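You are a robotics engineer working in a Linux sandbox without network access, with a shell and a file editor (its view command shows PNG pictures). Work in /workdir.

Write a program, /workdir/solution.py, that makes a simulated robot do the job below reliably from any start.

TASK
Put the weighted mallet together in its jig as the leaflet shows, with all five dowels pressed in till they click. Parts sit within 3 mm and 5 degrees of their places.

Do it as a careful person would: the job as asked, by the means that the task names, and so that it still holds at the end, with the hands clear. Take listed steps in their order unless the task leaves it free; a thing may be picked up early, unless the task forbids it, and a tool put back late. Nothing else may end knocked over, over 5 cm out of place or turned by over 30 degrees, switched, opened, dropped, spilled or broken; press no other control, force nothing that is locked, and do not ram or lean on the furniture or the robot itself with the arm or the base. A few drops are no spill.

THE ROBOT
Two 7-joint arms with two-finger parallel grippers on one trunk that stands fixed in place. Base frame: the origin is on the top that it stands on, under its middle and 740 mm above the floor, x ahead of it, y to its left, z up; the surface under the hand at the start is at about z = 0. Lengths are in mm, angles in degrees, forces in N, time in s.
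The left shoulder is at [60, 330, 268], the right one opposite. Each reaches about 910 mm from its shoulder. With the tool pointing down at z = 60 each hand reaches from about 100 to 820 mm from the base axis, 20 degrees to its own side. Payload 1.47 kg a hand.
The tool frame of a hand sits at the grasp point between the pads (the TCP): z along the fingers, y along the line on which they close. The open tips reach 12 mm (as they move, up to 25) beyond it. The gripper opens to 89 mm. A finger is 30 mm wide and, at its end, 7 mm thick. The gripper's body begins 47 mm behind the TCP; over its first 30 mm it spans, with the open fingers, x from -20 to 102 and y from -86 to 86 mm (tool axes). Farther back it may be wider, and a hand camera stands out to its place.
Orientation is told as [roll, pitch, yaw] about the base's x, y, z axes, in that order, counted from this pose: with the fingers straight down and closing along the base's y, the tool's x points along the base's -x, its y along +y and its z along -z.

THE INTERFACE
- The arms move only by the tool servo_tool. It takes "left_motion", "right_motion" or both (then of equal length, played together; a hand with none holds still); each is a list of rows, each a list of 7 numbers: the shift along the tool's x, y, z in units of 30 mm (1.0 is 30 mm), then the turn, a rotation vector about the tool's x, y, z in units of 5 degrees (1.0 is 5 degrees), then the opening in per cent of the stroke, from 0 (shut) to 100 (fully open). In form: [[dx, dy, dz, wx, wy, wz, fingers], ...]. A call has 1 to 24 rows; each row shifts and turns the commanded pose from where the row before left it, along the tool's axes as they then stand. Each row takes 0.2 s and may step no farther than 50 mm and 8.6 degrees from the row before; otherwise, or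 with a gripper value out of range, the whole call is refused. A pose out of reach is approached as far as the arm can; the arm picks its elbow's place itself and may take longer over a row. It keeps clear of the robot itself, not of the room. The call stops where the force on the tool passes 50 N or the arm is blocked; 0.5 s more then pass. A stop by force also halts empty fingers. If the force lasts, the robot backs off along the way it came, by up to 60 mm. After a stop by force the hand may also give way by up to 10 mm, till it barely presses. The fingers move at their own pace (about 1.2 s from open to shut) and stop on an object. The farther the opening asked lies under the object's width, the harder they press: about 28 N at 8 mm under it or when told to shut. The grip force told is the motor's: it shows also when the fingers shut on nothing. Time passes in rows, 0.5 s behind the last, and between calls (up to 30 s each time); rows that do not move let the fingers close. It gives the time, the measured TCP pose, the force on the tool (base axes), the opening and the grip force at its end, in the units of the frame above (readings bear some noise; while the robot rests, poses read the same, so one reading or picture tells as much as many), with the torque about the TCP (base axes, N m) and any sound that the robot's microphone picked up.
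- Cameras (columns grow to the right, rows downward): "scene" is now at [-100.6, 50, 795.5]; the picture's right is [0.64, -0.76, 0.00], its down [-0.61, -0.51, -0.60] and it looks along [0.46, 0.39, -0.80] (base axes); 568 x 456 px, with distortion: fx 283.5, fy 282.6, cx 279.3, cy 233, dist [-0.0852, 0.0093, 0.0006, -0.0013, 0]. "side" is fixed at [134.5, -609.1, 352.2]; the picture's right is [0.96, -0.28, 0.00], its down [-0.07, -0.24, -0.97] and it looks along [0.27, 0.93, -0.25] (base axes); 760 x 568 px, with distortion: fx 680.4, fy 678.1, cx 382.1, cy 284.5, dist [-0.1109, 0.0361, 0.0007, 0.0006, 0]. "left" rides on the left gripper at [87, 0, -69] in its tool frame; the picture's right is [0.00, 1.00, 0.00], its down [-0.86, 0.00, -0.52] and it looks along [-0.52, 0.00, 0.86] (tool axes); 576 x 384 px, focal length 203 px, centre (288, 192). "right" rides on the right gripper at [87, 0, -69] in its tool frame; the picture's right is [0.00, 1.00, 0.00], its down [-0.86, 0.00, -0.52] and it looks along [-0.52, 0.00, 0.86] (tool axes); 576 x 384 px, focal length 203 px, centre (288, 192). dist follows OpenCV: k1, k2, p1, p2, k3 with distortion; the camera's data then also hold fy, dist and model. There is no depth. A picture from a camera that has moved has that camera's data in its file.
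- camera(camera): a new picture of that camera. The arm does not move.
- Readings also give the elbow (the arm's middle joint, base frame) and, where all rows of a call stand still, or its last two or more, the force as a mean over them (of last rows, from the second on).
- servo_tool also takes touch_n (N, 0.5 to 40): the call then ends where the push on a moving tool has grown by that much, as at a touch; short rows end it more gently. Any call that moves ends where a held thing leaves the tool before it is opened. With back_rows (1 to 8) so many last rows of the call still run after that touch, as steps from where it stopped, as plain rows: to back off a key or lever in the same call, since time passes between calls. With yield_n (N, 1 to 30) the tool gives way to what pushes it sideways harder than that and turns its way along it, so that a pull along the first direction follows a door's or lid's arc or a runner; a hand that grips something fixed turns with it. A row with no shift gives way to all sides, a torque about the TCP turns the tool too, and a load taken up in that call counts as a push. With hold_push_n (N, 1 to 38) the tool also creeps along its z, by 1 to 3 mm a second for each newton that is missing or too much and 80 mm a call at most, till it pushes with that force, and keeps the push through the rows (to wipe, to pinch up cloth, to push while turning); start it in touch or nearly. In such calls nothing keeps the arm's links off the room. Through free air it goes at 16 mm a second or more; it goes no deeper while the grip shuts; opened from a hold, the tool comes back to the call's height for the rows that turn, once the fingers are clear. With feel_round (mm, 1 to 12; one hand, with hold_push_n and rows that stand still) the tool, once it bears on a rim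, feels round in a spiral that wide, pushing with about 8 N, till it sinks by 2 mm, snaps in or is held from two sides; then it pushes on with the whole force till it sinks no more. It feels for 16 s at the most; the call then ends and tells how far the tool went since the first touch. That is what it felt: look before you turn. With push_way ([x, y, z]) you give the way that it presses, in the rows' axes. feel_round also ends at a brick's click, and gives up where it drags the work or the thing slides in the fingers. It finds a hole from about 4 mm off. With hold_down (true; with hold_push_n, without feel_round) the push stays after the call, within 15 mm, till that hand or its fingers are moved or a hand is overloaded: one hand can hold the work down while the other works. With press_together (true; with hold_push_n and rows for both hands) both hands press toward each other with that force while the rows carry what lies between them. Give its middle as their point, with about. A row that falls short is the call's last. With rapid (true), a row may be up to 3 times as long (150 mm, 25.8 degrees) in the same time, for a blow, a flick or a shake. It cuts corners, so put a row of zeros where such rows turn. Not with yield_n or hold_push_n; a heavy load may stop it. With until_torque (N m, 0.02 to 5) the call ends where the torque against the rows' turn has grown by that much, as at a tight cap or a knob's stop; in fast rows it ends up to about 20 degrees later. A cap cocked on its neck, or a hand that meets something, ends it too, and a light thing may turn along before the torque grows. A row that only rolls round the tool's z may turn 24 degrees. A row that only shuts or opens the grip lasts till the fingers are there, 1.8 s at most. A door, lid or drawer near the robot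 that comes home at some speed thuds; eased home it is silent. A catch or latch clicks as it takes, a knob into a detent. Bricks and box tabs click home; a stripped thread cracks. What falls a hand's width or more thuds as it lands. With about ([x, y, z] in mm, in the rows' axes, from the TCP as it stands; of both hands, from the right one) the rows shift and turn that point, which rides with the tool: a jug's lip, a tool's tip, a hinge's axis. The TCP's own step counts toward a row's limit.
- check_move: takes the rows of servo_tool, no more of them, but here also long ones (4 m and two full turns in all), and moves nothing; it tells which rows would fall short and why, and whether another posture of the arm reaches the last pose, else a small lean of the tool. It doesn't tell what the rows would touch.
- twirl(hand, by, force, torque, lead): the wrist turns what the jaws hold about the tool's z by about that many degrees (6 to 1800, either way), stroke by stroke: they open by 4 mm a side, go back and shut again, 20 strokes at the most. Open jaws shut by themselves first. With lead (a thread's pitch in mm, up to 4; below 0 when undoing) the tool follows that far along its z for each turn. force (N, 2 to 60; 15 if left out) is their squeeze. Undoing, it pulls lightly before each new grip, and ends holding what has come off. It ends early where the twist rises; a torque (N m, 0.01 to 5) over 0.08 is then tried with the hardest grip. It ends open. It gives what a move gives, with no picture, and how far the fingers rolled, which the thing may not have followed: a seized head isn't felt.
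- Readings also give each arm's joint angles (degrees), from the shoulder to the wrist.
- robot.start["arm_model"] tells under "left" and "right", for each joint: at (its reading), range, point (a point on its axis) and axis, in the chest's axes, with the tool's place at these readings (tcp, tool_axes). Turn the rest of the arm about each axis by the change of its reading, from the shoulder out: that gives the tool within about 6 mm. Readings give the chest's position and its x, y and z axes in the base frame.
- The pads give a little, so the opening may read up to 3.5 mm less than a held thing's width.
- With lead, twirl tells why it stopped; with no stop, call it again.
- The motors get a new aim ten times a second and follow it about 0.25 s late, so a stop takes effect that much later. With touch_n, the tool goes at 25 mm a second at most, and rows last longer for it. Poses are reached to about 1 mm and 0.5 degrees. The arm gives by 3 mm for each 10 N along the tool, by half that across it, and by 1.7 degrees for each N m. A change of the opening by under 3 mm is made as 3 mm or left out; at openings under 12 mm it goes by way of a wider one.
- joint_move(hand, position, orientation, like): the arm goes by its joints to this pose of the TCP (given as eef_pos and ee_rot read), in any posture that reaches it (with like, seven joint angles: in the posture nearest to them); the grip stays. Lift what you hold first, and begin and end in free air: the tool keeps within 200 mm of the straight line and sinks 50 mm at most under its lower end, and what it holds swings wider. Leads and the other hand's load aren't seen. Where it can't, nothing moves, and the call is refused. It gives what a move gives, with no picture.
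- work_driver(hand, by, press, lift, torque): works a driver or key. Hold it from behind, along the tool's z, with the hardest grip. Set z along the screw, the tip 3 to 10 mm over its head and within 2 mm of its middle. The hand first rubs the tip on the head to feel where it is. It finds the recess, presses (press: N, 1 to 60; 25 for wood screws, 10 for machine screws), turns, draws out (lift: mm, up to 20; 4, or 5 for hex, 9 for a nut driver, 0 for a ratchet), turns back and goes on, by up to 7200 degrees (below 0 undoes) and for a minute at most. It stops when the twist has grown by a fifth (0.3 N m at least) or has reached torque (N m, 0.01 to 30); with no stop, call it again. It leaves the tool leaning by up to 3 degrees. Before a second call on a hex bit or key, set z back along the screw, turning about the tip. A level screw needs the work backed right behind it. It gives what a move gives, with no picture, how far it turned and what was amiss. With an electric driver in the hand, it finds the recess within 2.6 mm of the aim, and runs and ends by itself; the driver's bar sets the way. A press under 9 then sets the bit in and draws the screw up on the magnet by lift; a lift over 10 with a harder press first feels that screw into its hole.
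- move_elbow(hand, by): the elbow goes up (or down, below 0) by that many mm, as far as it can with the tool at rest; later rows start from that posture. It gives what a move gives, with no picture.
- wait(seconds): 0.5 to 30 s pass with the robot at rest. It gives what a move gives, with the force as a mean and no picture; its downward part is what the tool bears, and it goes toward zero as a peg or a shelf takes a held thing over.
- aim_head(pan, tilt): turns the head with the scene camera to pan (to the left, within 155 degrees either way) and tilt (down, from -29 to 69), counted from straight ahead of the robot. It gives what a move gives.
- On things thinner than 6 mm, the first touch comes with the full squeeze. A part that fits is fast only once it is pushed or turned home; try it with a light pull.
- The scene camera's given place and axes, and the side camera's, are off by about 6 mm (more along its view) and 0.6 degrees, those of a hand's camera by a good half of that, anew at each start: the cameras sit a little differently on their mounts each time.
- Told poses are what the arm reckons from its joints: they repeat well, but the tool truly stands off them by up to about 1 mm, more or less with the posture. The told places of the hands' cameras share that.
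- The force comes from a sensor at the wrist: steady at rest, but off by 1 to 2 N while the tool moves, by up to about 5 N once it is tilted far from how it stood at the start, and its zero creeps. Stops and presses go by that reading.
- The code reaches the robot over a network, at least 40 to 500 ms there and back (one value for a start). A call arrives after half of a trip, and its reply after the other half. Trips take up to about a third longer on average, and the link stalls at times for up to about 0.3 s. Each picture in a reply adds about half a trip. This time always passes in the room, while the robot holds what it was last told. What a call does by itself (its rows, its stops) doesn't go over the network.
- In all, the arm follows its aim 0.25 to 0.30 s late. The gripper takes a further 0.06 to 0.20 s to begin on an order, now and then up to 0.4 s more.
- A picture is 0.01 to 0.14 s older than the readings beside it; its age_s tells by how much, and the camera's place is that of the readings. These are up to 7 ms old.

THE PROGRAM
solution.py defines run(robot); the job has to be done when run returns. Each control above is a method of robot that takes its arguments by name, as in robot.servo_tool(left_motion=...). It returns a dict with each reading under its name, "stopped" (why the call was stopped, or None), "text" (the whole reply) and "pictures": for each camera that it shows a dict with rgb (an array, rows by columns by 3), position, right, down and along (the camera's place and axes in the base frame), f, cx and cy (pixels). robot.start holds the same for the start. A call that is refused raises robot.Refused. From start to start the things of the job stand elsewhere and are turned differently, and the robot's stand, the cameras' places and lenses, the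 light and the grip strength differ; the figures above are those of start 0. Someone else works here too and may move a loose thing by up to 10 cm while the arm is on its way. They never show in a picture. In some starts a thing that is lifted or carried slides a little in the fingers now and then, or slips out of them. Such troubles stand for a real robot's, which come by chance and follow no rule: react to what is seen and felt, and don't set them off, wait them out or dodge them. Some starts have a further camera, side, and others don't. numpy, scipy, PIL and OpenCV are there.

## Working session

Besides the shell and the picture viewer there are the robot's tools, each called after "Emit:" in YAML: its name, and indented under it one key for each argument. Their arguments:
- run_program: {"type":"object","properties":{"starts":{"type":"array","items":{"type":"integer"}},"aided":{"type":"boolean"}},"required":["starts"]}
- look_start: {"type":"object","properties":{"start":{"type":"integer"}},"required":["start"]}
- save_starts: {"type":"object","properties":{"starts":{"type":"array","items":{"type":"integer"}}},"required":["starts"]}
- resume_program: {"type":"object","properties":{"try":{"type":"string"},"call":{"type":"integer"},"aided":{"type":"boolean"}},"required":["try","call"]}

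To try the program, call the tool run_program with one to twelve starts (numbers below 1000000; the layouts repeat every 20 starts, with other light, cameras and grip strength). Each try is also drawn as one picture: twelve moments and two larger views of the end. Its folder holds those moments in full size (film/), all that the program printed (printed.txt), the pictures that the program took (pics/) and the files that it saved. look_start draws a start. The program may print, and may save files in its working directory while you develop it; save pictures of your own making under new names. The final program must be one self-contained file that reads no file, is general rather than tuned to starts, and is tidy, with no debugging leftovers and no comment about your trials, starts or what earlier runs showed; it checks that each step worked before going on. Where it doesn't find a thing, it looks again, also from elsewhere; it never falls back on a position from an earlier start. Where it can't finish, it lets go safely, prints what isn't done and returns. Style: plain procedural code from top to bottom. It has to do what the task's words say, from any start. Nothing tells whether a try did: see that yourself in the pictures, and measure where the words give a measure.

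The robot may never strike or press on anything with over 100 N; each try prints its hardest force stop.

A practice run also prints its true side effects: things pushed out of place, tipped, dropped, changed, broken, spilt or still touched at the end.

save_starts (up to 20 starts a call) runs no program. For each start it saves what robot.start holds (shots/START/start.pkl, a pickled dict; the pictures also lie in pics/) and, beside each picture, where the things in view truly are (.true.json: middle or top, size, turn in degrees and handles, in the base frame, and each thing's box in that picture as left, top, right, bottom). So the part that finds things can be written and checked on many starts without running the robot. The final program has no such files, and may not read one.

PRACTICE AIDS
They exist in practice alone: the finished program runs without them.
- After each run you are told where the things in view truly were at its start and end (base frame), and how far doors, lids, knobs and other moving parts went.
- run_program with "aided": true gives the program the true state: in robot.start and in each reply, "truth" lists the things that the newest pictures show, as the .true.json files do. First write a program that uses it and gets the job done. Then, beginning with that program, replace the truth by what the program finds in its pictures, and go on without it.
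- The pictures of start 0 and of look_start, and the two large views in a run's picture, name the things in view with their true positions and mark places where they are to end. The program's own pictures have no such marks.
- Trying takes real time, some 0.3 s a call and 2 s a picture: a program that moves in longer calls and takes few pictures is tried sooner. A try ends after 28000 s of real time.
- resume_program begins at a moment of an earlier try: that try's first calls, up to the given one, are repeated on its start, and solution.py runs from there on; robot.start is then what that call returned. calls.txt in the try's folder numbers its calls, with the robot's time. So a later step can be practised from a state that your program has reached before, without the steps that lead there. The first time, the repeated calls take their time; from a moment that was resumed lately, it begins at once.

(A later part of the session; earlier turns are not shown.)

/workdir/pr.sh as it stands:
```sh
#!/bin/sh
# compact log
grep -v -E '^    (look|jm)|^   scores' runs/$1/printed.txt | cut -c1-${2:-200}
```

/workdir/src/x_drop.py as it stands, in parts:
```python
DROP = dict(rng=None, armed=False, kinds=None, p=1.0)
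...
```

Emit:
run_program:
  starts: [1,5,2,12]
  aided: true

```text
start 1: the program ran to its end; ended at 2749 s after 1467 calls; force stops 0; side effects: none; picture: runs/011_start1/film.png
truly, at the start (base frame, mm): marked cheek middle [256.0, 422.0, 9.0], turned -132.0 degrees; mallet handle middle [348.0, 282.0, 11.0], turned -91.0 degrees; red cheek middle [411.0, 411.0, 9.0], turned -54.0 degrees; core block middle [209.0, -153.0, 11.0], turned -171.0 degrees; brass weight middle [369.0, -91.0, 11.0], turned 90.0 degrees; core block middle [233.0, 0.0, 11.0], turned 3.0 degrees; brass weight middle [366.0, -155.0, 11.0], turned 89.0 degrees; dowel middle [308.0, 12.0, 31.0], turned -90.0 degrees; dowel middle [344.0, -32.0, 31.0], turned -90.0 degrees; dowel middle [380.0, 12.0, 31.0], turned -90.0 degrees; dowel middle [416.0, -32.0, 31.0], turned -90.0 degrees; dowel middle [452.0, 12.0, 31.0], turned -90.0 degrees; vice screw middle [376.0, -251.0, 18.0], turned -89.0 degrees; leaflet middle [669.0, 73.0, 133.0], turned -87.0 degrees; vice screw middle [376.0, -321.0, 18.0], turned -91.0 degrees; vice screw middle [376.0, -386.0, 18.0], turned -88.0 degrees
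truly, at the end (base frame, mm): marked cheek middle [465.0, 151.0, 17.0], turned 90.0 degrees; mallet handle middle [360.0, 257.0, 11.0], turned -92.0 degrees; red cheek middle [466.0, 150.0, 57.0], turned 90.0 degrees; core block middle [466.0, 192.0, 37.0], turned 90.0 degrees; brass weight middle [465.0, 110.0, 37.0], turned -177.0 degrees; core block middle [465.0, 110.0, 37.0], turned 90.0 degrees; brass weight middle [466.0, 192.0, 37.0], turned 147.0 degrees; dowel middle [446.0, 192.0, 38.0], turned -82.0 degrees; dowel middle [446.0, 110.0, 39.0], turned -120.0 degrees; dowel middle [465.0, 151.0, 38.0], turned -8.0 degrees; dowel middle [485.0, 192.0, 40.0], turned -77.0 degrees; dowel middle [485.0, 110.0, 39.0], turned -81.0 degrees; leaflet middle [669.0, 73.0, 133.0], turned -87.0 degrees; vice screw middle [376.0, -386.0, 18.0], turned -88.0 degrees; vice screw middle [376.0, -321.0, 18.0], turned -91.0 degrees; vice screw middle [376.0, -251.0, 18.0], turned -89.0 degrees
nged by as much
    servo [466.4, 148.7, 82.5] aim [465.3, 148.9, 90.5] F [0.0, -0.2, -0.7] gap 58.1  FEEL stopped in row 3 (left hand): it sank and bears again, or is held from
    servo [466.6, 148.5, 82.5] aim [466.4, 148.7, 69.1] F [0.2, -0.1, -0.6] gap 58.1  stopped in row 3 (left hand): the force on the tool changed by as much
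  lowered True height 10.4 (release 0, entry 18)
    look 317 inspect [2684s]
  inspect 6.9 [0.38, 0.39, 0.41, 0.4, 0.4, 0.37] off [0.3, 0.0, 6.9] red cheek [465.2, 150.3, 63.9] yaw 1.2 tilt 0.2 | err [-0.8, 0.3, -4.1] dyaw 1.2 ttilt 7
    servo [465.6, 150.4, 103.0] aim [465.2, 150.3, 84.4] F [0.0, 0.3, -0.4] gap 0.0  stopped in row 5 (left hand): the force on the tool changed by as much
  pushed to 10 N: tcp z 102.8 clicks 5
  pressed 10: felt 12.4
    look 318 inspect [2700s]
  inspect 9.2 [0.38, 0.42, 0.42, 0.43, 0.35, 0.29] off [1.2, -0.4, 9.2] red cheek [466.1, 149.9, 66.2] yaw 0.7 tilt 0.8 | err [0.1, -0.1, -0.8] dyaw 0.7 ttilt 8
    servo [466.4, 149.6, 102.4] aim [466.1, 149.8, 84.4] F [0.3, 0.4, -0.3] gap 0.0  stopped in row 7 (left hand): the force on the tool changed by as much
  pushed to 18 N: tcp z 102.0 clicks 5
  pressed 18: felt 11.6
    look 319 inspect [2719s]
  inspect 0.3 [0.73, 0.73, 0.72, 0.28, 0.24, 0.24] off [-0.2, 0.6, 0.3] red cheek [464.7, 150.9, 57.3] yaw -0.0 tilt 0.1 | err [-0.3, -0.1, 0.3] dyaw -0.0 ttilt 0
Trying again, as the red cheek does not sit in its place.
    look 320 line_up_over [2722s]
  confirm True [0.63, 0.0, 0.0] red cheek [464.8, 151.2, 57.3] yaw -0.1 tilt 0.1 | err [-0.2, 0.2, 0.3] dyaw -0.1 ttilt 0
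  pick left final head 90 tilt 0 w 58+20 tcp [0.0, 0.0, 24.1]
    look 321 aim_at [2733s]
  grip 0.76 d [-0.0, 0.2, 0.6] rot [-0.0, 0.0, -0.1] reg [-0.2, 0.7, 0.1] red cheek [464.4, 150.6, 90.4] yaw 0.4 tilt 0.1 | err [-0.6, 0.6, 0.4] dyaw 0.4 ttilt 0
    look 322 aim_at [2736s]
  grip 0.75 d [0.0, -0.0, -0.0] rot [0.0, 0.0, -0.0] reg [-0.4, 0.8, -0.1] red cheek [465.2, 150.7, 82.0] yaw 0.4 tilt 0.1 | err [0.2, 0.7, 0.0] dyaw 0.4 ttilt 0
    servo [465.4, 149.8, 73.0] aim [465.0, 149.7, 69.6] F [-0.2, 0.5, -0.6] gap 58.1  stopped in row 15 (left hand): the force on the tool changed by as muc
  lowered True height 0.3 (release 0, entry 18)
    look 323 inspect [2747s]
  inspect 0.7 [0.71, 0.71, 0.72, 0.34, 0.25, 0.24] off [0.3, 0.1, 0.7] red cheek [465.2, 150.3, 57.7] yaw 0.5 tilt 0.3 | err [-0.8, 0.3, 0.7] dyaw 0.5 ttilt 0
The mallet is put together.
END [2749s] real 2230 looks 323

start 5: the program ran to its end; ended at 738 s after 246 calls; force stops 0; side effects: none; picture: runs/011_start5/film.png
truly, at the start (base frame, mm): marked cheek middle [213.0, 362.0, 9.0], turned -54.0 degrees; mallet handle middle [329.0, 242.0, 11.0], turned -93.0 degrees; red cheek middle [449.0, 376.0, 9.0], turned -90.0 degrees; core block middle [97.0, -188.0, 11.0], turned 160.0 degrees; brass weight middle [461.0, -37.0, 11.0], turned 1.0 degrees; core block middle [538.0, -185.0, 11.0], turned -159.0 degrees; brass weight middle [437.0, -109.0, 11.0], turned -121.0 degrees; dowel middle [258.0, -38.0, 31.0], turned -90.0 degrees; dowel middle [294.0, -82.0, 31.0], turned -90.0 degrees; dowel middle [330.0, -38.0, 31.0], turned -90.0 degrees; dowel middle [366.0, -82.0, 31.0], turned -90.0 degrees; dowel middle [402.0, -38.0, 31.0], turned -90.0 degrees; leaflet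 middle [601.0, 84.0, 133.0], turned -93.0 degrees; vice screw middle [326.0, -301.0, 18.0], turned -89.0 degrees; vice screw middle [326.0, -371.0, 18.0], turned -91.0 degrees; vice screw middle [326.0, -436.0, 18.0], turned -88.0 degrees
truly, at the end (base frame, mm): marked cheek middle [213.0, 362.0, 9.0], turned -54.0 degrees; mallet handle middle [329.0, 242.0, 11.0], turned -93.0 degrees; red cheek middle [449.0, 376.0, 9.0], turned -90.0 degrees; core block middle [97.0, -188.0, 11.0], turned 160.0 degrees; brass weight middle [461.0, -37.0, 11.0], turned 1.0 degrees; core block middle [538.0, -185.0, 11.0], turned -159.0 degrees; brass weight middle [437.0, -109.0, 11.0], turned -121.0 degrees; dowel middle [258.0, -38.0, 31.0], turned -90.0 degrees; dowel middle [294.0, -82.0, 31.0], turned -90.0 degrees; dowel middle [330.0, -38.0, 31.0], turned -90.0 degrees; dowel middle [366.0, -82.0, 31.0], turned -90.0 degrees; dowel middle [402.0, -38.0, 31.0], turned -90.0 degrees; vice screw middle [326.0, -436.0, 18.0], turned -88.0 degrees; vice screw middle [326.0, -371.0, 18.0], turned -91.0 degrees; vice screw middle [326.0, -301.0, 18.0], turned -89.0 degrees; leaflet middle [624.0, -610.0, 133.0], turned -90.0 degrees
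0.0] dyaw 0.0 ttilt 0
  seek found marked cheek [212.9, 361.7, 9.0] yaw 36.1 tilt 0.0 | err [-0.1, -0.3, 0.0] dyaw 0.1 ttilt 0
Trying again, as there is no way to take hold of the marked cheek.
  seek marked cheek [212.9, 361.7, 9.0] yaw 36.1 tilt 0.0 | err [-0.1, -0.3, 0.0] dyaw 0.1 ttilt 0 [543s]
    look 46 look_at [578s]
    look 47 look_at [582s]
    look 48 look_at [586s]
  anyhow 150 0.19 (3 views) marked cheek [212.9, 361.6, 9.0] yaw 36.0 tilt 0.0 | err [-0.1, -0.4, 0.0] dyaw 0.0 ttilt 0
    look 49 look_at [594s]
    look 50 look_at [598s]
    look 51 look_at [602s]
  anyhow 24 0.19 (3 views) marked cheek [212.7, 361.9, 9.0] yaw 36.1 tilt 0.0 | err [-0.3, -0.1, 0.0] dyaw 0.1 ttilt 0
  anyhow 24 0.10 (3 views) marked cheek [252.7, 340.2, 9.0] yaw 173.0 tilt 0.0 | err [39.7, -21.8, 0.0] dyaw -43.0 ttilt 0
    look 52 look_at [616s]
    look 53 look_at [621s]
    look 54 look_at [625s]
    look 55 look_at [628s]
    look 56 look_at [642s]
  anyhow 430 0.19 (11 views) marked cheek [212.8, 361.8, 9.0] yaw 36.0 tilt 0.0 | err [-0.2, -0.2, 0.0] dyaw 0.0 ttilt 0
  anyhow 430 0.05 (11 views) marked cheek [415.2, 98.5, 14.3] yaw 0.2 tilt 0.5 | err [202.2, -263.5, 5.3] dyaw -35.8 ttilt 0
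    look 57 look_at [664s]
    look 58 look_at [668s]
    look 59 look_at [672s]
  anyhow 24 0.19 (3 views) marked cheek [212.8, 361.7, 9.0] yaw 36.1 tilt 0.0 | err [-0.2, -0.3, 0.0] dyaw 0.1 ttilt 0
  anyhow 24 0.10 (3 views) marked cheek [252.8, 340.0, 9.0] yaw 173.2 tilt 0.0 | err [39.8, -22.0, 0.0] dyaw -42.8 ttilt 0
    look 60 look_at [685s]
    look 61 look_at [690s]
    look 62 look_at [693s]
    look 63 look_at [697s]
    look 64 look_at [707s]
  anyhow 430 0.19 (19 views) marked cheek [212.8, 361.8, 9.0] yaw 36.0 tilt 0.0 | err [-0.2, -0.2, 0.0] dyaw 0.0 ttilt 0
  anyhow 430 0.05 (19 views) marked cheek [414.2, 101.3, 18.4] yaw 0.3 tilt 0.7 | err [201.2, -260.7, 9.4] dyaw -35.7 ttilt 0
    look 65 look_at [729s]
    look 66 look_at [734s]
    look 67 look_at [738s]
  anyhow 24 0.19 (3 views) marked cheek [212.8, 361.6, 9.0] yaw 36.1 tilt 0.0 | err [-0.2, -0.4, 0.0] dyaw 0.1 ttilt 0
  anyhow 24 0.18 (3 views) marked cheek [204.5, 406.4, 9.0] yaw 165.1 tilt 0.0 | err [-8.5, 44.4, 0.0] dyaw -50.9 ttilt 0
Trying again, as the marked cheek was not found.
  seek marked cheek [212.9, 361.7, 9.0] yaw 36.1 tilt 0.0 | err [-0.1, -0.3, 0.0] dyaw 0.1 ttilt 0 [738s]
FAILED STEP ('marked cheek', 0, 0) dev cap [([213.0, 362.0, 9.0], 0)]
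STOP dev cap
END [738s] real 1562 looks 67

start 2: the program ran to its end; ended at 3328 s after 1474 calls; force stops 0; side effects: none; picture: runs/011_start2/film.png
truly, at the start (base frame, mm): marked cheek middle [121.0, 613.0, 9.0], turned -130.0 degrees; mallet handle middle [261.0, 489.0, 11.0], turned -85.0 degrees; red cheek middle [396.0, 596.0, 9.0], turned 153.0 degrees; core block middle [264.0, 105.0, 11.0], turned -23.0 degrees; brass weight middle [223.0, 196.0, 11.0], turned 105.0 degrees; core block middle [458.0, 67.0, 11.0], turned 140.0 degrees; brass weight middle [501.0, 252.0, 11.0], turned 93.0 degrees; dowel middle [308.0, 212.0, 31.0], turned -90.0 degrees; dowel middle [344.0, 168.0, 31.0], turned -90.0 degrees; dowel middle [380.0, 212.0, 31.0], turned -90.0 degrees; dowel middle [416.0, 168.0, 31.0], turned -90.0 degrees; dowel middle [452.0, 212.0, 31.0], turned -90.0 degrees; vice screw middle [376.0, -51.0, 18.0], turned -89.0 degrees; vice screw middle [376.0, -121.0, 18.0], turned -91.0 degrees; leaflet middle [663.0, 420.0, 133.0], turned -94.0 degrees; vice screw middle [376.0, -186.0, 18.0], turned -88.0 degrees
truly, at the end (base frame, mm): marked cheek middle [464.0, 351.0, 17.0], turned -90.0 degrees; mallet handle middle [372.0, 471.0, 16.0], turned -23.0 degrees; red cheek middle [465.0, 352.0, 57.0], turned -90.0 degrees; core block middle [464.0, 392.0, 37.0], turned 91.0 degrees; brass weight middle [464.0, 392.0, 37.0], turned 102.0 degrees; core block middle [464.0, 310.0, 37.0], turned -93.0 degrees; brass weight middle [464.0, 309.0, 37.0], turned 152.0 degrees; dowel middle [445.0, 392.0, 39.0], turned -27.0 degrees; dowel middle [445.0, 310.0, 39.0], turned -89.0 degrees; dowel middle [464.0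, 351.0, 39.0], turned -91.0 degrees; dowel middle [484.0, 392.0, 39.0], turned -18.0 degrees; dowel middle [310.0, 184.0, 25.0], turned 179.0 degrees; leaflet middle [663.0, 420.0, 133.0], turned -94.0 degrees; padauk socket knob middle [365.0, -532.0, 17.0], turned -68.0 degrees; vice screw middle [376.0, -186.0, 18.0], turned -88.0 degrees; walnut socket knob middle [365.0, -668.0, 17.0], turned -79.0 degrees
54s]
  anyhow 150 0.86 (3 views) red cheek [422.9, 583.9, 9.0] yaw 105.2 tilt 0.0 | err [-0.1, -0.1, 0.0] dyaw 0.2 ttilt 180
  anyhow 150 0.16 (3 views) red cheek [457.3, 613.5, 9.0] yaw 156.1 tilt 0.0 | err [34.3, 29.5, -0.0] dyaw 51.1 ttilt 180
    jm left [423.0, 584.0, 124.0] like [-35.0, 3.0, 0.0, 132.0, 0.0, 45.0, 35.0] got [-26.0, 3.0, -9.0, 131.0, 1.0, 45.0, 34.0] 
    look 321 look_at [3265s]
    jm left [423.0, 584.0, 124.0] like [-35.0, 3.0, 0.0, 132.0, 0.0, 45.0, -35.0] got [-28.0, 3.0, -7.0, 132.0, 0.0, 45.0, -35.0] 
    look 322 look_at [3270s]
    look 323 look_at [3274s]
  anyhow 24 0.83 (3 views) red cheek [422.9, 583.8, 9.0] yaw 105.3 tilt 0.0 | err [-0.1, -0.2, 0.0] dyaw 0.3 ttilt 180
  anyhow 24 0.36 (3 views) red cheek [441.3, 588.9, 9.0] yaw 105.3 tilt 0.0 | err [18.3, 4.9, 0.0] dyaw 0.3 ttilt 180
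  seek found red cheek [422.9, 583.8, 9.0] yaw 105.3 tilt 0.0 | err [-0.1, -0.2, 0.0] dyaw 0.3 ttilt 180
    look 324 line_up_over [3282s]
  confirm True [0.83, 0.79, 0.31] red cheek [422.8, 584.3, 9.0] yaw 105.3 tilt 0.0 | err [-0.2, 0.3, 0.0] dyaw 0.3 ttilt 180
  pick left final head 15 tilt 0 w 58+20 tcp [0.0, 0.0, 24.1]
    jm left [464.0, 350.0, 106.0] like [-3.0, -1.0, 0.0, 141.0, 0.0, 41.0, 87.0] got [-13.0, -1.0, 10.0, 141.0, 0.0, 41.0, 87.0] 
    look 325 aim_at [3298s]
  grip 0.85 d [-0.4, 0.0, 0.9] rot [-0.1, -0.1, 0.0] reg [-0.2, 0.5, -0.4] red cheek [463.7, 350.3, 89.6] yaw 180.0 tilt 0.2 | err [-0.3, -0.7, -0.4] dyaw -0.0 ttilt 180
    look 326 aim_at [3303s]
  grip 0.85 d [0.0, -0.0, 0.0] rot [-0.0, -0.0, 0.0] reg [-0.0, 0.5, -0.3] red cheek [463.6, 350.4, 82.4] yaw -179.5 tilt 0.2 | err [-0.4, -0.6, 0.4] dyaw -0.5 ttilt 180
    look 327 aim_at [3307s]
  grip 0.85 d [0.0, 0.0, -0.0] rot [-0.0, 0.0, -0.0] reg [0.1, 0.5, -0.2] red cheek [464.1, 349.6, 81.9] yaw -180.0 tilt 0.3 | err [-0.9, -0.4, -0.1] dyaw 0.0 ttilt 180
    servo [465.3, 350.0, 90.8] aim [464.8, 349.9, 70.1] F [-1.2, 0.6, 0.1] gap 58.1  stopped in row 7 (left hand): the force on the tool changed by as much
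    servo [464.3, 351.5, 73.1] aim [464.8, 349.9, 90.8] F [-1.4, 0.1, 0.5] gap 58.1  FEEL stopped in row 3 (left hand): it sank and bears again, or is held from
  lowered True height 0.0 (release 0, entry 18)
    look 328 inspect [3326s]
  inspect -0.4 [0.77, 0.77, 0.56, 0.31, 0.26, 0.17] off [-0.1, 1.1, -0.4] red cheek [463.9, 351.1, 56.6] yaw 0.1 tilt 0.3 | err [-1.1, -0.9, -0.4] dyaw 0.1 ttilt 180
The mallet is put together.
END [3328s] real 2259 looks 328

start 12: the program ran to its end; ended at 4466 s after 1669 calls; force stops 0; side effects: none; picture: runs/011_start12/film.png
truly, at the start (base frame, mm): marked cheek middle [240.0, 547.0, 9.0], turned -49.0 degrees; mallet handle middle [298.0, 385.0, 11.0], turned -84.0 degrees; red cheek middle [441.0, 514.0, 9.0], turned -94.0 degrees; core block middle [385.0, -67.0, 11.0], turned 37.0 degrees; brass weight middle [479.0, 33.0, 11.0], turned -133.0 degrees; core block middle [508.0, -72.0, 11.0], turned -50.0 degrees; brass weight middle [252.0, -37.0, 11.0], turned 69.0 degrees; dowel middle [308.0, 112.0, 31.0], turned -90.0 degrees; dowel middle [344.0, 68.0, 31.0], turned -90.0 degrees; dowel middle [380.0, 112.0, 31.0], turned -90.0 degrees; dowel middle [416.0, 68.0, 31.0], turned -90.0 degrees; dowel middle [452.0, 112.0, 31.0], turned -90.0 degrees; vice screw middle [376.0, -151.0, 18.0], turned -89.0 degrees; vice screw middle [376.0, -221.0, 18.0], turned -91.0 degrees; leaflet middle [662.0, 256.0, 133.0], turned -94.0 degrees; vice screw middle [376.0, -286.0, 18.0], turned -88.0 degrees
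truly, at the end (base frame, mm): marked cheek middle [464.0, 250.0, 17.0], turned 90.0 degrees; mallet handle middle [370.0, 249.0, 37.0], turned -90.0 degrees; red cheek middle [464.0, 249.0, 57.0], turned -89.0 degrees; core block middle [464.0, 290.0, 37.0], turned 90.0 degrees; brass weight middle [344.0, 196.0, 26.0], turned 0.0 degrees; core block middle [464.0, 208.0, 37.0], turned 90.0 degrees; brass weight middle [464.0, 290.0, 37.0], turned -84.0 degrees; dowel middle [444.0, 290.0, 39.0], turned -87.0 degrees; dowel middle [389.0, 143.0, 5.0], turned 96.0 degrees; dowel middle [464.0, 249.0, 39.0], turned -32.0 degrees; dowel middle [483.0, 291.0, 39.0], turned -76.0 degrees; dowel middle [484.0, 208.0, 39.0], turned 62.0 degrees; leaflet middle [663.0, 256.0, 133.0], turned -94.0 degrees; vice screw middle [376.0, -286.0, 18.0], turned -88.0 degrees; vice screw middle [376.0, -221.0, 18.0], turned -91.0 degrees; padauk socket knob middle [365.0, -632.0, 17.0], turned -68.0 degrees
97.0] like [-26.0, 3.0, 0.0, 137.0, 0.0, 40.0, 60.0] got [-17.0, 3.0, -8.0, 137.0, 1.0, 40.0, 60.0] 
    look 362 line_up_over [4374s]
  confirm True [0.91, 0.87, 0.14] red cheek [442.0, 513.5, 9.0] yaw 175.4 tilt 0.0 | err [1.0, -0.5, -0.0] dyaw -0.6 ttilt 0
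  pick left final head 85 tilt 0 w 58+20 tcp [0.0, 0.0, 24.1]
    jm left [472.0, 283.0, 106.0] like [8.0, 1.0, -1.0, 138.0, 0.0, 41.0, 96.0] got [0.0, 1.0, 6.0, 138.0, -0.0, 41.0, 96.0] 
  DROP share 0.87 at [7.0, 34.0, 91.0] in jig
Trying again, as the red cheek slipped out of the fingers.
  seek red cheek [471.5, 283.5, 91.4] yaw 179.4 tilt 0.2 | err [30.5, -230.5, 82.4] dyaw 3.4 ttilt 0 [4390s]
    look 363 look_at [4393s]
    look 364 look_at [4396s]
    look 365 look_at [4400s]
  anyhow 150 0.75 (3 views) red cheek [481.1, 353.4, 41.9] yaw 171.9 tilt 31.0 | err [0.1, -0.6, 0.9] dyaw -0.1 ttilt 31
  anyhow 150 0.03 (3 views) red cheek [464.8, 250.8, 56.2] yaw -0.2 tilt 0.0 | err [-16.2, -103.2, 15.2] dyaw 7.8 ttilt 31
    look 366 look_at [4407s]
    look 367 look_at [4410s]
    look 368 look_at [4414s]
  anyhow 24 0.72 (3 views) red cheek [480.8, 353.3, 41.6] yaw 171.9 tilt 30.9 | err [-0.2, -0.7, 0.6] dyaw -0.1 ttilt 31
  seek found red cheek [480.8, 353.3, 41.6] yaw 171.9 tilt 30.9 | err [-0.2, -0.7, 0.6] dyaw -0.1 ttilt 31
    look 369 line_up_over [4420s]
  confirm True [0.76, 0.1, 0.0] red cheek [481.2, 353.8, 41.6] yaw 172.0 tilt 30.9 | err [0.2, -0.2, 0.6] dyaw -0.0 ttilt 31
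  pick left final head 82 tilt 31 w 58+20 tcp [-0.0, -0.0, 24.1]
    jm left [465.0, 250.0, 106.0] like [11.0, 0.0, 0.0, 139.0, -0.0, 41.0, 101.0] got [2.0, 0.0, 10.0, 138.0, 0.0, 41.0, 101.0] 
    look 370 aim_at [4433s]
  grip 0.87 d [0.2, 0.1, 0.7] rot [0.0, 0.1, 0.0] reg [0.3, 0.2, -0.8] red cheek [466.1, 250.5, 89.4] yaw -180.0 tilt 0.1 | err [1.1, -0.5, 0.4] dyaw 0.0 ttilt 0
    look 371 aim_at [4436s]
  grip 0.86 d [0.0, -0.0, -0.0] rot [0.0, 0.0, 0.0] reg [0.2, -0.1, -0.4] red cheek [465.1, 249.6, 82.3] yaw 180.0 tilt 0.2 | err [0.1, -0.4, 0.3] dyaw -0.0 ttilt 0
    servo [465.2, 249.9, 89.2] aim [465.1, 249.7, 70.1] F [-0.2, -0.2, -0.9] gap 58.1  stopped in row 7 (left hand): the force on the tool changed by as much
  lowered True height -0.1 (release 0, entry 18)
    look 372 inspect [4464s]
  inspect 0.4 [0.81, 0.81, 0.43, 0.38, 0.39, 0.29] off [-1.3, -0.5, 0.4] red cheek [464.2, 249.4, 57.4] yaw 1.2 tilt 0.0 | err [0.2, 0.4, 0.4] dyaw 0.2 ttilt 0
The mallet is put together.
END [4466s] real 4843 looks 372
```

```bash
cd /workdir; cat > pq.sh <<'E'
#!/bin/sh
# very compact log
grep -E '^(STEP|Trying|FAILED|Giving|END|The |  DROP|  seek found|  pick|    REFUSED)' runs/$1/printed.txt | sed 's/Trying again, as/ T:/; s/ yaw [-0-9.]*//; s/ dyaw [-0-9.]*//; s/\.0\b//g' | cut -c1-${2:-150}
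E
chmod +x pq.sh; ./pq.sh 011_start1
```

```text
STEP ('marked cheek', 0, 0) [44s] real 52
  pick left final head 48 tilt 0 w 58+20 tcp [0, 0, 27.1]
  DROP share 0.71 at [-39, 95, 120] in jig
 T: the marked cheek slipped out of the fingers.
  seek found marked cheek [427.2, 249.2, 30] tilt 4.3 | err [0.2, 0.2, -0] ttilt 4
  pick left final head 77 tilt 4 w 58+20 tcp [0, 0, 27.1]
 T: the marked cheek slipped out of the fingers.
  seek found marked cheek [456.4, 152, 25] tilt 0 | err [0.4, -0, 0] ttilt 0
  pick left final head -84 tilt 0 w 58+20 tcp [0, 0, 27.1]
STEP ('dowel', -19.5, 41) [187s] real 134
  pick left final head 0 tilt 0 w 10+20 tcp [0, 0, 58]
  DROP share 0.00 at [-158, -139, 109] in jig
 T: the dowel slipped out of the fingers.
  seek found dowel [308, 12.4, 30.2] tilt 0.1 | err [-0, -0.6, -0.8] ttilt 0
  pick left final head -0 tilt 0 w 10+20 tcp [0, 0, 58]
STEP ('dowel', -19.5, -41) [294s] real 194
  pick left final head 0 tilt 0 w 10+20 tcp [0, 0, 58]
  DROP share 0.14 at [-103, -166, 109] in jig
 T: the dowel slipped out of the fingers.
  seek found dowel [362.4, -14.9, 47] tilt 0 | err [0.4, 0.1, 0] ttilt 0
  pick left final head 30 tilt 0 w 10+20 tcp [0, 0, 58]
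STEP ('dowel', 0, 0) [408s] real 261
  pick left final head 0 tilt 0 w 10+20 tcp [0, 0, 58]
  DROP share 0.69 at [-21, -47, 110] in jig
 T: the dowel slipped out of the fingers.
  seek found dowel [408.3, 125.6, 21] tilt 90 | err [0.3, -0.4, 0] ttilt 90
  pick left spare [344, -32, 4] head 75 tilt 45 w 10+12 tcp [-26.3, 0, 19.9]
 T: the dowel is not where it was.
  seek found dowel [343.2, -5.6, 27] tilt 90 | err [0.2, 0.4, 2] ttilt 90
  pick left spare [308, 12, 4] head -89 tilt 45 w 10+12 tcp [-24.6, 0, 11]
  pick left final head 0 tilt 0 w 10+20 tcp [0, 0, 58]
STEP ('dowel', 19.5, 41) [686s] real 446
  pick left final head 0 tilt 0 w 10+20 tcp [0, 0, 58]
  DROP share 0.03 at [-45, -176, 109] in jig
 T: the dowel slipped out of the fingers.
  seek found dowel [419.3, -25.2, 47] tilt 0 | err [0.3, -0.2, 0] ttilt 0
  pick left final head 0 tilt 0 w 10+20 tcp [0, 0, 58]
STEP ('dowel', 19.5, -41) [795s] real 510
  pick left final head 0 tilt 0 w 10+20 tcp [0, 0, 58]
  DROP share 0.00 at [-13, -140, 110] in jig
 T: the dowel slipped out of the fingers.
  seek found dowel [452.2, 12.3, 30.7] tilt 0 | err [0.2, -0.7, -0.3] ttilt 0
  pick left final head -0 tilt 0 w 10+20 tcp [0, 0, 58]
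STEP ('handle', 0, 0) [896s] real 573
  pick left final head -1 tilt 0 w 32+20 tcp [-88, 0, 31.6]
  DROP share 0.49 at [-99, 69, 95] in jig
 T: the handle slipped out of the fingers.
  seek found handle [360.6, 256.3, 11] tilt 0 | err [0.6, -0.7, 0] ttilt 0
 T: there is no way to take hold of the handle.
  seek found handle [390.7, 255.1, 11] tilt 0 | err [30.7, -1.9, 0] ttilt 0
 T: there is no way to take hold of the handle.
  seek found handle [330.3, 257.1, 11] tilt 0 | err [-29.7, 0.1, 0] ttilt 0
 T: there is no way to take hold of the handle.
  seek found handle [360.4, 256.6, 11] tilt 0 | err [0.4, -0.4, 0] ttilt 0
 T: there is no way to take hold of the handle.
  seek found handle [431.6, 253.7, 11] tilt 0 | err [71.6, -3.3, 0] ttilt 0
 T: there is no way to take hold of the handle.
  seek found handle [292.2, 259.2, 11] tilt 0 | err [-67.8, 2.2, 0] ttilt 0
 T: there is no way to take hold of the handle.
  seek found handle [292.3, 259, 11] tilt 0 | err [-67.7, 2, -0] ttilt 0
 T: there is no way to take hold of the handle.
  seek found handle [292.3, 259, 11] tilt 0 | err [-67.7, 2, 0] ttilt 0
 T: there is no way to take hold of the handle.
FAILED STEP ('handle', 0, 0) dev cap [([360, 257, 11], 0)]
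STEP ('block', 0, 41) [2159s] real 1844
  pick left final head 10 tilt 0 w 58+20 tcp [0, 0, 28.1]
  DROP share 0.75 at [-25, -59, 94] in jig
 T: the block slipped out of the fingers.
  seek found block [380.4, 36, 26.3] tilt 36.9 | err [0.4, -1, 0.3] ttilt 36
  pick left spare [354, 150, 16] head -90 tilt 8 w 48+20 tcp [-5.6, 0, 33.8]
  pick left final head -0 tilt 0 w 58+20 tcp [0, 0, 28.1]
STEP ('block', 0, -41) [2308s] real 1949
  pick left final head 4 tilt 0 w 58+20 tcp [0, 0, 28.1]
  DROP share 0.00 at [-231, -151, 93] in jig
 T: the block slipped out of the fingers.
  seek found block [215.6, -7.6, 11] tilt 0 | err [-0.4, 0.4, 0] ttilt 0
  pick left final head 0 tilt 0 w 58+20 tcp [0, 0, 28.1]
STEP ('weight', 0, 41) [2392s] real 2002
  pick left final head 0 tilt 0 w 20+20 tcp [0, 0, 34.1]
  DROP share 0.82 at [6, -18, 96] in jig
 T: the weight slipped out of the fingers.
  seek found weight [471.4, 133.1, 58.5] tilt 0 | err [-0.6, 0.1, -0.5] ttilt 0
  pick left final head -60 tilt 0 w 20+12 tcp [0, 0, 34.1]
STEP ('weight', 0, -41) [2495s] real 2062
  pick left final head 0 tilt 0 w 20+20 tcp [0, 0, 34.1]
  DROP share 0.65 at [-20, -113, 94] in jig
 T: the weight slipped out of the fingers.
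  seek found weight [443.9, 38.6, 10.5] tilt 0 | err [-0.1, -0.4, -0.5] ttilt 0
  pick left final head -90 tilt 0 w 20+8 tcp [0, 5.3, 34.1]
STEP ('red cheek', 0, 0) [2598s] real 2127
  pick left final head -53 tilt 0 w 58+20 tcp [0, 0, 24.1]
  DROP share 0.74 at [5, 76, 94] in jig
 T: the red cheek slipped out of the fingers.
  seek found red cheek [487.3, 308.7, 23.1] tilt 11.5 | err [0.3, -0.3, 0.1] ttilt 11
  pick left final head 57 tilt 11 w 58+20 tcp [0, -0, 24.1]
 T: the red cheek does not sit in its place.
  pick left final head 90 tilt 0 w 58+20 tcp [0, 0, 24.1]
The mallet is put together.
END [2749s] real 2230 looks 323
```

```bash
cd /workdir; ./pq.sh 011_start2 | grep -v "left final head 0 tilt 0 w 10+20"
```

```text
STEP ('marked cheek', 0, 0) [52s] real 54
  pick left final head 50 tilt 0 w 58+20 tcp [0, 0, 27.1]
  DROP share 0.28 at [-230, 249, 96] in jig
 T: the marked cheek slipped out of the fingers.
  seek found marked cheek [235.6, 600.9, 9] tilt 0 | err [-0.4, -1.1, 0] ttilt 0
  pick left final head 62 tilt 0 w 58+20 tcp [0, 0, 27.1]
STEP ('dowel', -19.5, 41) [168s] real 107
  DROP share 0.00 at [-157, -138, 110] in jig
 T: the dowel slipped out of the fingers.
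  seek found dowel [307.3, 212.3, 30.3] tilt 0.1 | err [-0.7, -0.7, -0.7] ttilt 0
STEP ('dowel', -19.5, -41) [311s] real 183
  DROP share 0.21 at [-95, -159, 110] in jig
 T: the dowel slipped out of the fingers.
  seek found dowel [368.4, 191.2, 47] tilt 0 | err [-0.6, 0.2, 0] ttilt 0
STEP ('dowel', 0, 0) [441s] real 252
  DROP share 0.31 at [-54, -102, 112] in jig
 T: the dowel slipped out of the fingers.
  seek found dowel [409.8, 247.9, 27] tilt 0 | err [-0.2, -0.1, 0] ttilt 0
STEP ('dowel', 19.5, 41) [576s] real 327
  DROP share 0.72 at [13, -26, 110] in jig
 T: the dowel slipped out of the fingers.
  seek found dowel [477.7, 322, 53] tilt 0 | err [-0.3, 0, 0] ttilt 0
  pick left final head -45 tilt 0 w 10+20 tcp [0, 0, 58]
STEP ('dowel', 19.5, -41) [726s] real 421
  DROP share 1.00 at [19, -42, 109] in jig
 T: the dowel slipped out of the fingers.
  seek found dowel [453.3, -88.8, 5] tilt 90 | err [7.3, -397.8, -34] ttilt 0
  pick left spare [307, 211, 4] head -90 tilt 45 w 10+12 tcp [-26.3, 0, 34.1]
 T: the fingers met something on their way down to the dowel.
  pick left spare [307, 211, 4] head -90 tilt 45 w 10+12 tcp [-26.3, -0, 43]
 T: the fingers met something on their way down to the dowel.
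  pick left spare [307, 211, 4] head -90 tilt 45 w 10+12 tcp [-26.3, 0, 51.9]
 T: the fingers met something on their way down to the dowel.
  seek found dowel [523.8, 307.7, 17] tilt 59.8 | err [-0.2, -0.3, 1] ttilt 117
  pick left spare [307, 211, 4] head -7 tilt 15 w 10+20 tcp [-26.3, -0.2, 34.1]
 T: the dowel is not where it was.
  seek found dowel [305.6, 185.1, 27] tilt 90 | err [0.6, 0.1, 2] ttilt 90
  pick left spare [343, 167, 4] head -89 tilt 45 w 10+20 tcp [-26.3, 0, 34.1]
 T: the dowel slipped out of the fingers.
  seek found dowel [345.3, 276.5, 21] tilt 90 | err [-0.7, -0.5, 0] ttilt 90
  pick left spare [307, 211, 4] head -82 tilt 45 w 10+12 tcp [-26.3, 0, 34.1]
 T: the dowel is not where it was.
  seek found dowel [305.2, 179.8, 25] tilt 90 | err [0.2, 0.8, 0] ttilt 90
  pick left spare [307, 211, 4] head -63 tilt 45 w 10+12 tcp [-26.3, -0, 19.9]
 T: the dowel is not where it was.
  seek found dowel [308.5, 183.6, 27] tilt 90 | err [0.5, -0.4, 2] ttilt 90
  pick left spare [343, 167, 4] head 90 tilt 45 w 10+20 tcp [-26.3, -0, 19.9]
 T: the fingers did not close on the dowel.
FAILED STEP ('dowel', 19.5, -41) dev cap [([446, 391, 38], 0), ([446, 309, 39], 0), ([466, 350, 39], 0), ([485, 391, 38], 1), ([308, 184, 25], 90)]
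STEP ('handle', 0, 0) [1797s] real 1252
  pick left final head 5 tilt 0 w 32+20 tcp [-88, 0, 31.6]
  DROP share 0.74 at [-116, 45, 95] in jig
 T: the handle slipped out of the fingers.
  seek found handle [367.9, 487.7, 17.3] tilt 7.7 | err [0.9, -3.3, 1.3] ttilt 90
  pick left final head 8 tilt 8 w 32+20 tcp [-88, 0, 31.6]
 T: the fingers did not close on the handle.
  pick left final head 10 tilt 8 w 32+20 tcp [-66.6, 0, 31.6]
 T: the fingers did not close on the handle.
  pick left final head 9 tilt 0 w 32+20 tcp [-88, 0, 31.6]
 T: the fingers did not close on the handle.
  seek found handle [370.8, 469.2, 29] tilt 0 | err [0.8, -9.8, 13] ttilt 90
  pick left final head 10 tilt 0 w 32+20 tcp [-88, 0, 31.6]
 T: the fingers did not close on the handle.
  pick left final head 12 tilt 0 w 32+20 tcp [-88, 0, 31.6]
 T: the fingers did not close on the handle.
  pick left final head -169 tilt 0 w 32+20 tcp [-88, 0, 31.6]
 T: the fingers did not close on the handle.
  seek found handle [370, 470, 27] tilt 0 | err [-0, -10, 11] ttilt 90
  pick left final head 11 tilt 0 w 32+20 tcp [-88, 0, 31.6]
 T: the fingers did not close on the handle.
  pick left final head 12 tilt 0 w 32+20 tcp [-88, 0, 31.6]
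 T: the fingers did not close on the handle.
FAILED STEP ('handle', 0, 0) dev cap [([371, 474, 16], 90)]
STEP ('block', 0, 41) [2514s] real 1735
  pick left final head -23 tilt 0 w 58+20 tcp [0, 0, 28.1]
  DROP share 1.00 at [-1, 43, 93] in jig
 T: the block slipped out of the fingers.
  seek found block [482, 449.5, 35.1] tilt 21 | err [0, -0.5, 0.1] ttilt 159
  pick left final head -64 tilt 21 w 58+20 tcp [0, -0, 28.1]
 T: the block does not go into its place.
  pick left final head 0 tilt 0 w 58+20 tcp [0, 0, 28.1]
STEP ('block', 0, -41) [2832s] real 1958
  pick left final head -41 tilt 0 w 58+20 tcp [0, 0, 28.1]
  DROP share 1.00 at [0, -41, 93] in jig
 T: the block slipped out of the fingers.
  seek found block [463.6, 309.1, 37.4] tilt 0.1 | err [-0.4, -0.9, 0.4] ttilt 0
STEP ('weight', 0, 41) [2909s] real 2005
  pick left final head 0 tilt 0 w 20+20 tcp [5.3, -0, 34.1]
  DROP share 1.00 at [-1, 43, 92] in jig
 T: the weight slipped out of the fingers.
 T: the weight was not found.
FAILED STEP ('weight', 0, 41) dev cap [([464, 392, 37], 0), ([501, 252, 11], 0)]
STEP ('weight', 0, -41) [3057s] real 2124
  pick left final head -75 tilt 0 w 20+20 tcp [2.7, -10.2, 34.1]
  DROP share 0.80 at [6, -50, 93] in jig
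 T: the weight slipped out of the fingers.
  seek found weight [471.2, 298, 58.5] tilt 0 | err [-0.8, -0, -0.5] ttilt 0
  pick left final head 0 tilt 0 w 20+20 tcp [0, 0, 34.1]
STEP ('red cheek', 0, 0) [3216s] real 2201
  pick left final head -27 tilt 0 w 58+20 tcp [0, 0, 24.1]
  DROP share 0.37 at [-25, 157, 91] in jig
 T: the red cheek slipped out of the fingers.
  seek found red cheek [422.9, 583.8, 9] tilt 0 | err [-0.1, -0.2, 0] ttilt 180
  pick left final head 15 tilt 0 w 58+20 tcp [0, 0, 24.1]
The mallet is put together.
END [3328s] real 2259 looks 328
```

```bash
cd /workdir; ./pq.sh 011_start12 | grep -v "left final head 0 tilt 0 w 10+20"; ./pr.sh 011_start5 | head -24 | cut -c1-150
```

```text
STEP ('marked cheek', 0, 0) [42s] real 49
  pick left final head -49 tilt 0 w 58+20 tcp [0, 0, 27.1]
  DROP share 0.10 at [-193, 285, 95] in jig
 T: the marked cheek slipped out of the fingers.
  seek found marked cheek [275.3, 537.1, 9] tilt 0 | err [0.3, 0.1, 0] ttilt 0
  pick left final head -35 tilt 0 w 58+20 tcp [0, 0, 27.1]
STEP ('dowel', -19.5, 41) [135s] real 94
  DROP share 0.24 at [-115, -106, 112] in jig
 T: the dowel slipped out of the fingers.
  seek found dowel [349.6, 143.6, 27] tilt 0 | err [-0.4, -0.4, 0] ttilt 0
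STEP ('dowel', -19.5, -41) [239s] real 156
  DROP share 0.33 at [-82, -141, 110] in jig
 T: the dowel slipped out of the fingers.
  seek found dowel [389.1, 142.4, 5] tilt 90 | err [0.1, -0.6, 0] ttilt 90
 T: there is no way to take hold of the dowel.
  seek found dowel [389.1, 142.4, 5] tilt 90 | err [0.1, -0.6, 0] ttilt 90
 T: there is no way to take hold of the dowel.
  seek found dowel [453.5, -188.8, 5] tilt 90 | err [37.5, -256.8, -26] ttilt 0
  pick left spare [308, 112, 4] head -90 tilt 45 w 10+12 tcp [-26.3, 0, 43]
 T: the fingers met something on their way down to the dowel.
  pick left spare [308, 112, 4] head -91 tilt 45 w 10+12 tcp [-26.3, 0, 34.1]
 T: the fingers met something on their way down to the dowel.
  pick left spare [308, 112, 4] head 89 tilt 45 w 10+12 tcp [-26.3, 0, 43]
 T: the fingers met something on their way down to the dowel.
  seek found dowel [470.1, -366.2, 5] tilt 90 | err [54.1, -434.2, -26] ttilt 0
 T: the dowel is not where it was.
  seek found dowel [327.6, -573.5, 5] tilt 90 | err [-88.4, -641.5, -26] ttilt 0
  pick right spare [344, 68, 4] head -0 tilt 45 w 10+12 tcp [-26.3, 0, 34.1]
 T: the fingers did not close on the dowel.
 T: the dowel is not where it was.
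FAILED STEP ('dowel', -19.5, -41) dev cap [([445, 291, 39], 0), ([389, 143, 5], 90), ([380, 112, 31], 0), ([416, 68, 31], 0), ([452, 112, 31], 0)]
STEP ('dowel', 0, 0) [1044s] real 984
  DROP share 0.96 at [-2, -7, 108] in jig
 T: the dowel slipped out of the fingers.
  seek found dowel [389.2, 142.6, 5] tilt 90 | err [0.2, -0.4, 0] ttilt 90
 T: there is no way to take hold of the dowel.
  seek found dowel [553.4, 320.6, 5] tilt 90 | err [0.4, -0.4, 0] ttilt 90
  pick left spare [380, 111, 4] head -66 tilt 45 w 10+12 tcp [-26.3, 0, 34.1]
 T: the fingers met something on their way down to the dowel.
  pick left spare [344, 68, 4] head 114 tilt 45 w 10+12 tcp [-26.3, 0, 34.1]
 T: the dowel is not where it was.
  seek found dowel [344.3, 94.1, 25] tilt 90 | err [0.3, -0.9, 0] ttilt 90
  pick left spare [380, 111, 4] head -89 tilt 45 w 10+12 tcp [-26.3, 0, 19.9]
STEP ('dowel', 19.5, 41) [1350s] real 1153
  DROP share 1.00 at [20, 41, 109] in jig
 T: the dowel slipped out of the fingers.
  seek found dowel [389.2, 142.4, 5] tilt 90 | err [0.2, -0.6, 0] ttilt 90
 T: there is no way to take hold of the dowel.
  seek found dowel [496.6, 356.1, 12.9] tilt 108.9 | err [-0.4, -0.9, -0.1] ttilt 109
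  pick left spare [344, 68, 4] head -59 tilt 26 w 10+20 tcp [-25.3, 7.3, 19.9]
STEP ('dowel', 19.5, -41) [1637s] real 1401
  DROP share 0.07 at [-11, -131, 110] in jig
 T: the dowel slipped out of the fingers.
  seek found dowel [389.2, 142.6, 5] tilt 90 | err [0.2, -0.4, 0] ttilt 90
 T: there is no way to take hold of the dowel.
  seek found dowel [452.3, 97.7, 25] tilt 90 | err [-0.7, -0.3, 0] ttilt 90
  pick left spare [380, 111, 4] head 88 tilt 45 w 10+12 tcp [-26.3, 0, 19.9]
 T: the dowel is not where it was.
  seek found dowel [380, 89.4, 25] tilt 90 | err [0, -0.6, 0] ttilt 90
  pick left spare [344, 68, 4] head 90 tilt 45 w 10+12 tcp [-26.3, 0, 34.1]
STEP ('handle', 0, 0) [1923s] real 1577
  pick left final head 6 tilt 0 w 32+20 tcp [-88, 0, 31.6]
  DROP share 0.21 at [-148, 113, 96] in jig
 T: the handle slipped out of the fingers.
  seek found handle [315.6, 363, 11] tilt 0 | err [0.6, 0, 0] ttilt 0
  pick left final head 4 tilt 0 w 32+20 tcp [-66.6, 0, 39.6]
STEP ('block', 0, 41) [2017s] real 1633
  pick left final head 37 tilt 0 w 58+20 tcp [0, 0, 28.1]
  DROP share 0.69 at [11, -69, 96] in jig
 T: the block slipped out of the fingers.
  seek found block [479.4, 149.3, 23.6] tilt 25.4 | err [-0.6, -0.7, 0.6] ttilt 25
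  pick left final head 63 tilt 25 w 58+20 tcp [0, 0, 28.1]
STEP ('block', 0, -41) [2112s] real 1702
  pick left final head -50 tilt 0 w 58+20 tcp [0, 0, 28.1]
  DROP share 0.48 at [49, -180, 101] in jig
 T: the block slipped out of the fingers.
  seek found block [510.1, 68.5, 11] tilt 0 | err [0.1, -0.5, 0] ttilt 0
  pick left final head 15 tilt 0 w 58+20 tcp [0, 0, 28.1]
STEP ('weight', 0, 41) [2202s] real 1761
  pick left final head 0 tilt 0 w 20+20 tcp [0, 0, 34.1]
  DROP share 0.02 at [-207, -282, 94] in jig
 T: the weight slipped out of the fingers.
  seek found weight [266.3, 17.1, 10.5] tilt 0 | err [-0.7, 0.1, -0.5] ttilt 180
  pick left final head 0 tilt 0 w 20+20 tcp [0, 0, 34.1]
STEP ('weight', 0, -41) [2299s] real 1818
  pick left final head -30 tilt 0 w 20+20 tcp [0, 0, 34.1]
  DROP share 0.75 at [11, -83, 95] in jig
 T: the weight slipped out of the fingers.
  seek found weight [472.3, 142.5, 10] tilt 90 | err [-0.7, -0.5, 0] ttilt 90
  pick left spare [355, 196, 16] head 89 tilt 15 w 20+12 tcp [-26.1, -0, 7.9]
  pick left spare [355, 304, 16] head -1 tilt 0 w 20+20 tcp [-20.1, 0, 10.5]
  pick left spare [355, 196, 16] head -89 tilt 0 w 21+20 tcp [-20.1, 0, 10.5]
  pick left spare [355, 304, 16] head -1 tilt 0 w 21+20 tcp [-20.1, 0, 10.5]
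  pick left spare [355, 196, 16] head 89 tilt 0 w 20+20 tcp [-20.1, 0, 10.5]
  pick left spare [355, 304, 16] head -1 tilt 0 w 20+20 tcp [-20.1, 0, 10.5]
  pick left spare [355, 196, 16] head -89 tilt 0 w 21+20 tcp [-20.1, 0, 10.5]
 T: the weight is not where it was.
  seek found weight [344, 195.5, 26] tilt 90 | err [0, -0.5, 0] ttilt 90
 T: the weight does not keep its place.
 T: the weight does not keep its place.
 T: the weight does not keep its place.
 T: the weight does not keep its place.
 T: the weight does not keep its place.
 T: the weight does not keep its place.
 T: the weight does not keep its place.
FAILED STEP ('weight', 0, -41) dev cap [([344, 196, 26], 90), ([465, 292, 37], 180)]
STEP ('red cheek', 0, 0) [4370s] real 4774
  pick left final head 85 tilt 0 w 58+20 tcp [0, 0, 24.1]
  DROP share 0.87 at [7, 34, 91] in jig
 T: the red cheek slipped out of the fingers.
  seek found red cheek [480.8, 353.3, 41.6] tilt 30.9 | err [-0.2, -0.7, 0.6] ttilt 31
  pick left final head 82 tilt 31 w 58+20 tcp [-0, -0, 24.1]
The mallet is put together.
END [4466s] real 4843 looks 372
survey [52s] mount [1.7, 0.7, 3.8] [0.48, 0.08, -0.08]
   ('jig', [415.4, 100.5, 0.0], 0.11) 
   ('rack', [330.6, -60.1, 0.0], 0.12) 
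   ('wall', [0.0, 490.4, 0.0], 0.0) 
   ('leaflet', [506.4, 84.6, 0.0], -2.89) 
   ('leaflet', [531.7, -614.3, 0.0], 0.11) 
   marked cheek [212.8, 361.9, 9.0] yaw 36.0 tilt 0.0 | err [-0.2, -0.1, 0.0] dyaw 0.0 ttilt 0 
   red cheek [448.6, 376.5, 9.0] yaw 0.3 tilt 0.0 | err [-0.4, 0.5, 0.0] dyaw 0.3 ttilt 0 
   handle [329.3, 242.5, 11.0] yaw -3.0 tilt 0.0 | err [0.3, 0.5, -0.0] dyaw 0.0 ttilt 0 
   block [98.6, -188.4, 11.0] yaw 69.8 tilt 0.0 | err [1.6, -0.4, 0.0] dyaw -0.2 ttilt 0 
   block [414.8, 139.3, 11.0] yaw -0.0 tilt 0.0 | err [-123.2, 324.3, 0.0] dyaw 69.0 ttilt 0 
   weight [437.7, -109.3, 10.5] yaw 0.1 tilt 0.0 | err [0.7, -0.3, -0.5] ttilt 0 
   weight [462.4, -37.0, 10.5] yaw 0.1 tilt 0.0 | err [1.4, 0.0, -0.5] ttilt 0 
STEP ('marked cheek', 0, 0) [52s] real 57
Trying again, as there is no way to take hold of the marked cheek.
  seek marked cheek [212.8, 361.9, 9.0] yaw 36.0 tilt 0.0 | err [-0.2, -0.1, 0.0] dyaw 0.0 ttilt 0 [86s]
  anyhow 150 0.53 (3 views) marked cheek [212.9, 361.8, 9.0] yaw 36.0 tilt 0.0 | err [-0.1, -0.2, 0.0] dyaw 0.0 ttilt 0
  anyhow 150 0.42 (3 views) marked cheek [201.7, 377.2, 9.0] yaw 36.0 tilt 0.0 | err [-11.3, 15.2, 0.0] dyaw 0.0 ttilt 0
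  anyhow 24 0.52 (3 views) marked cheek [212.9, 361.9, 9.0] yaw 36.0 tilt 0.0 | err [-0.1, -0.1, 0.0] dyaw 0.0 ttilt 0
  anyhow 24 0.41 (3 views) marked cheek [201.8, 377.2, 9.0] yaw 36.0 tilt 0.0 | err [-11.2, 15.2, 0.0] dyaw 0.0 ttilt 0
  seek found marked cheek [212.9, 361.9, 9.0] yaw 36.0 tilt 0.0 | err [-0.1, -0.1, 0.0] dyaw 0.0 ttilt 0
Trying again, as there is no way to take hold of the marked cheek.
  seek marked cheek [212.9, 361.9, 9.0] yaw 36.0 tilt 0.0 | err [-0.1, -0.1, 0.0] dyaw 0.0 ttilt 0 [180s]
  anyhow 150 0.32 (3 views) marked cheek [212.7, 361.9, 9.0] yaw 36.0 tilt 0.0 | err [-0.3, -0.1, 0.0] dyaw 0.0 ttilt 0
```

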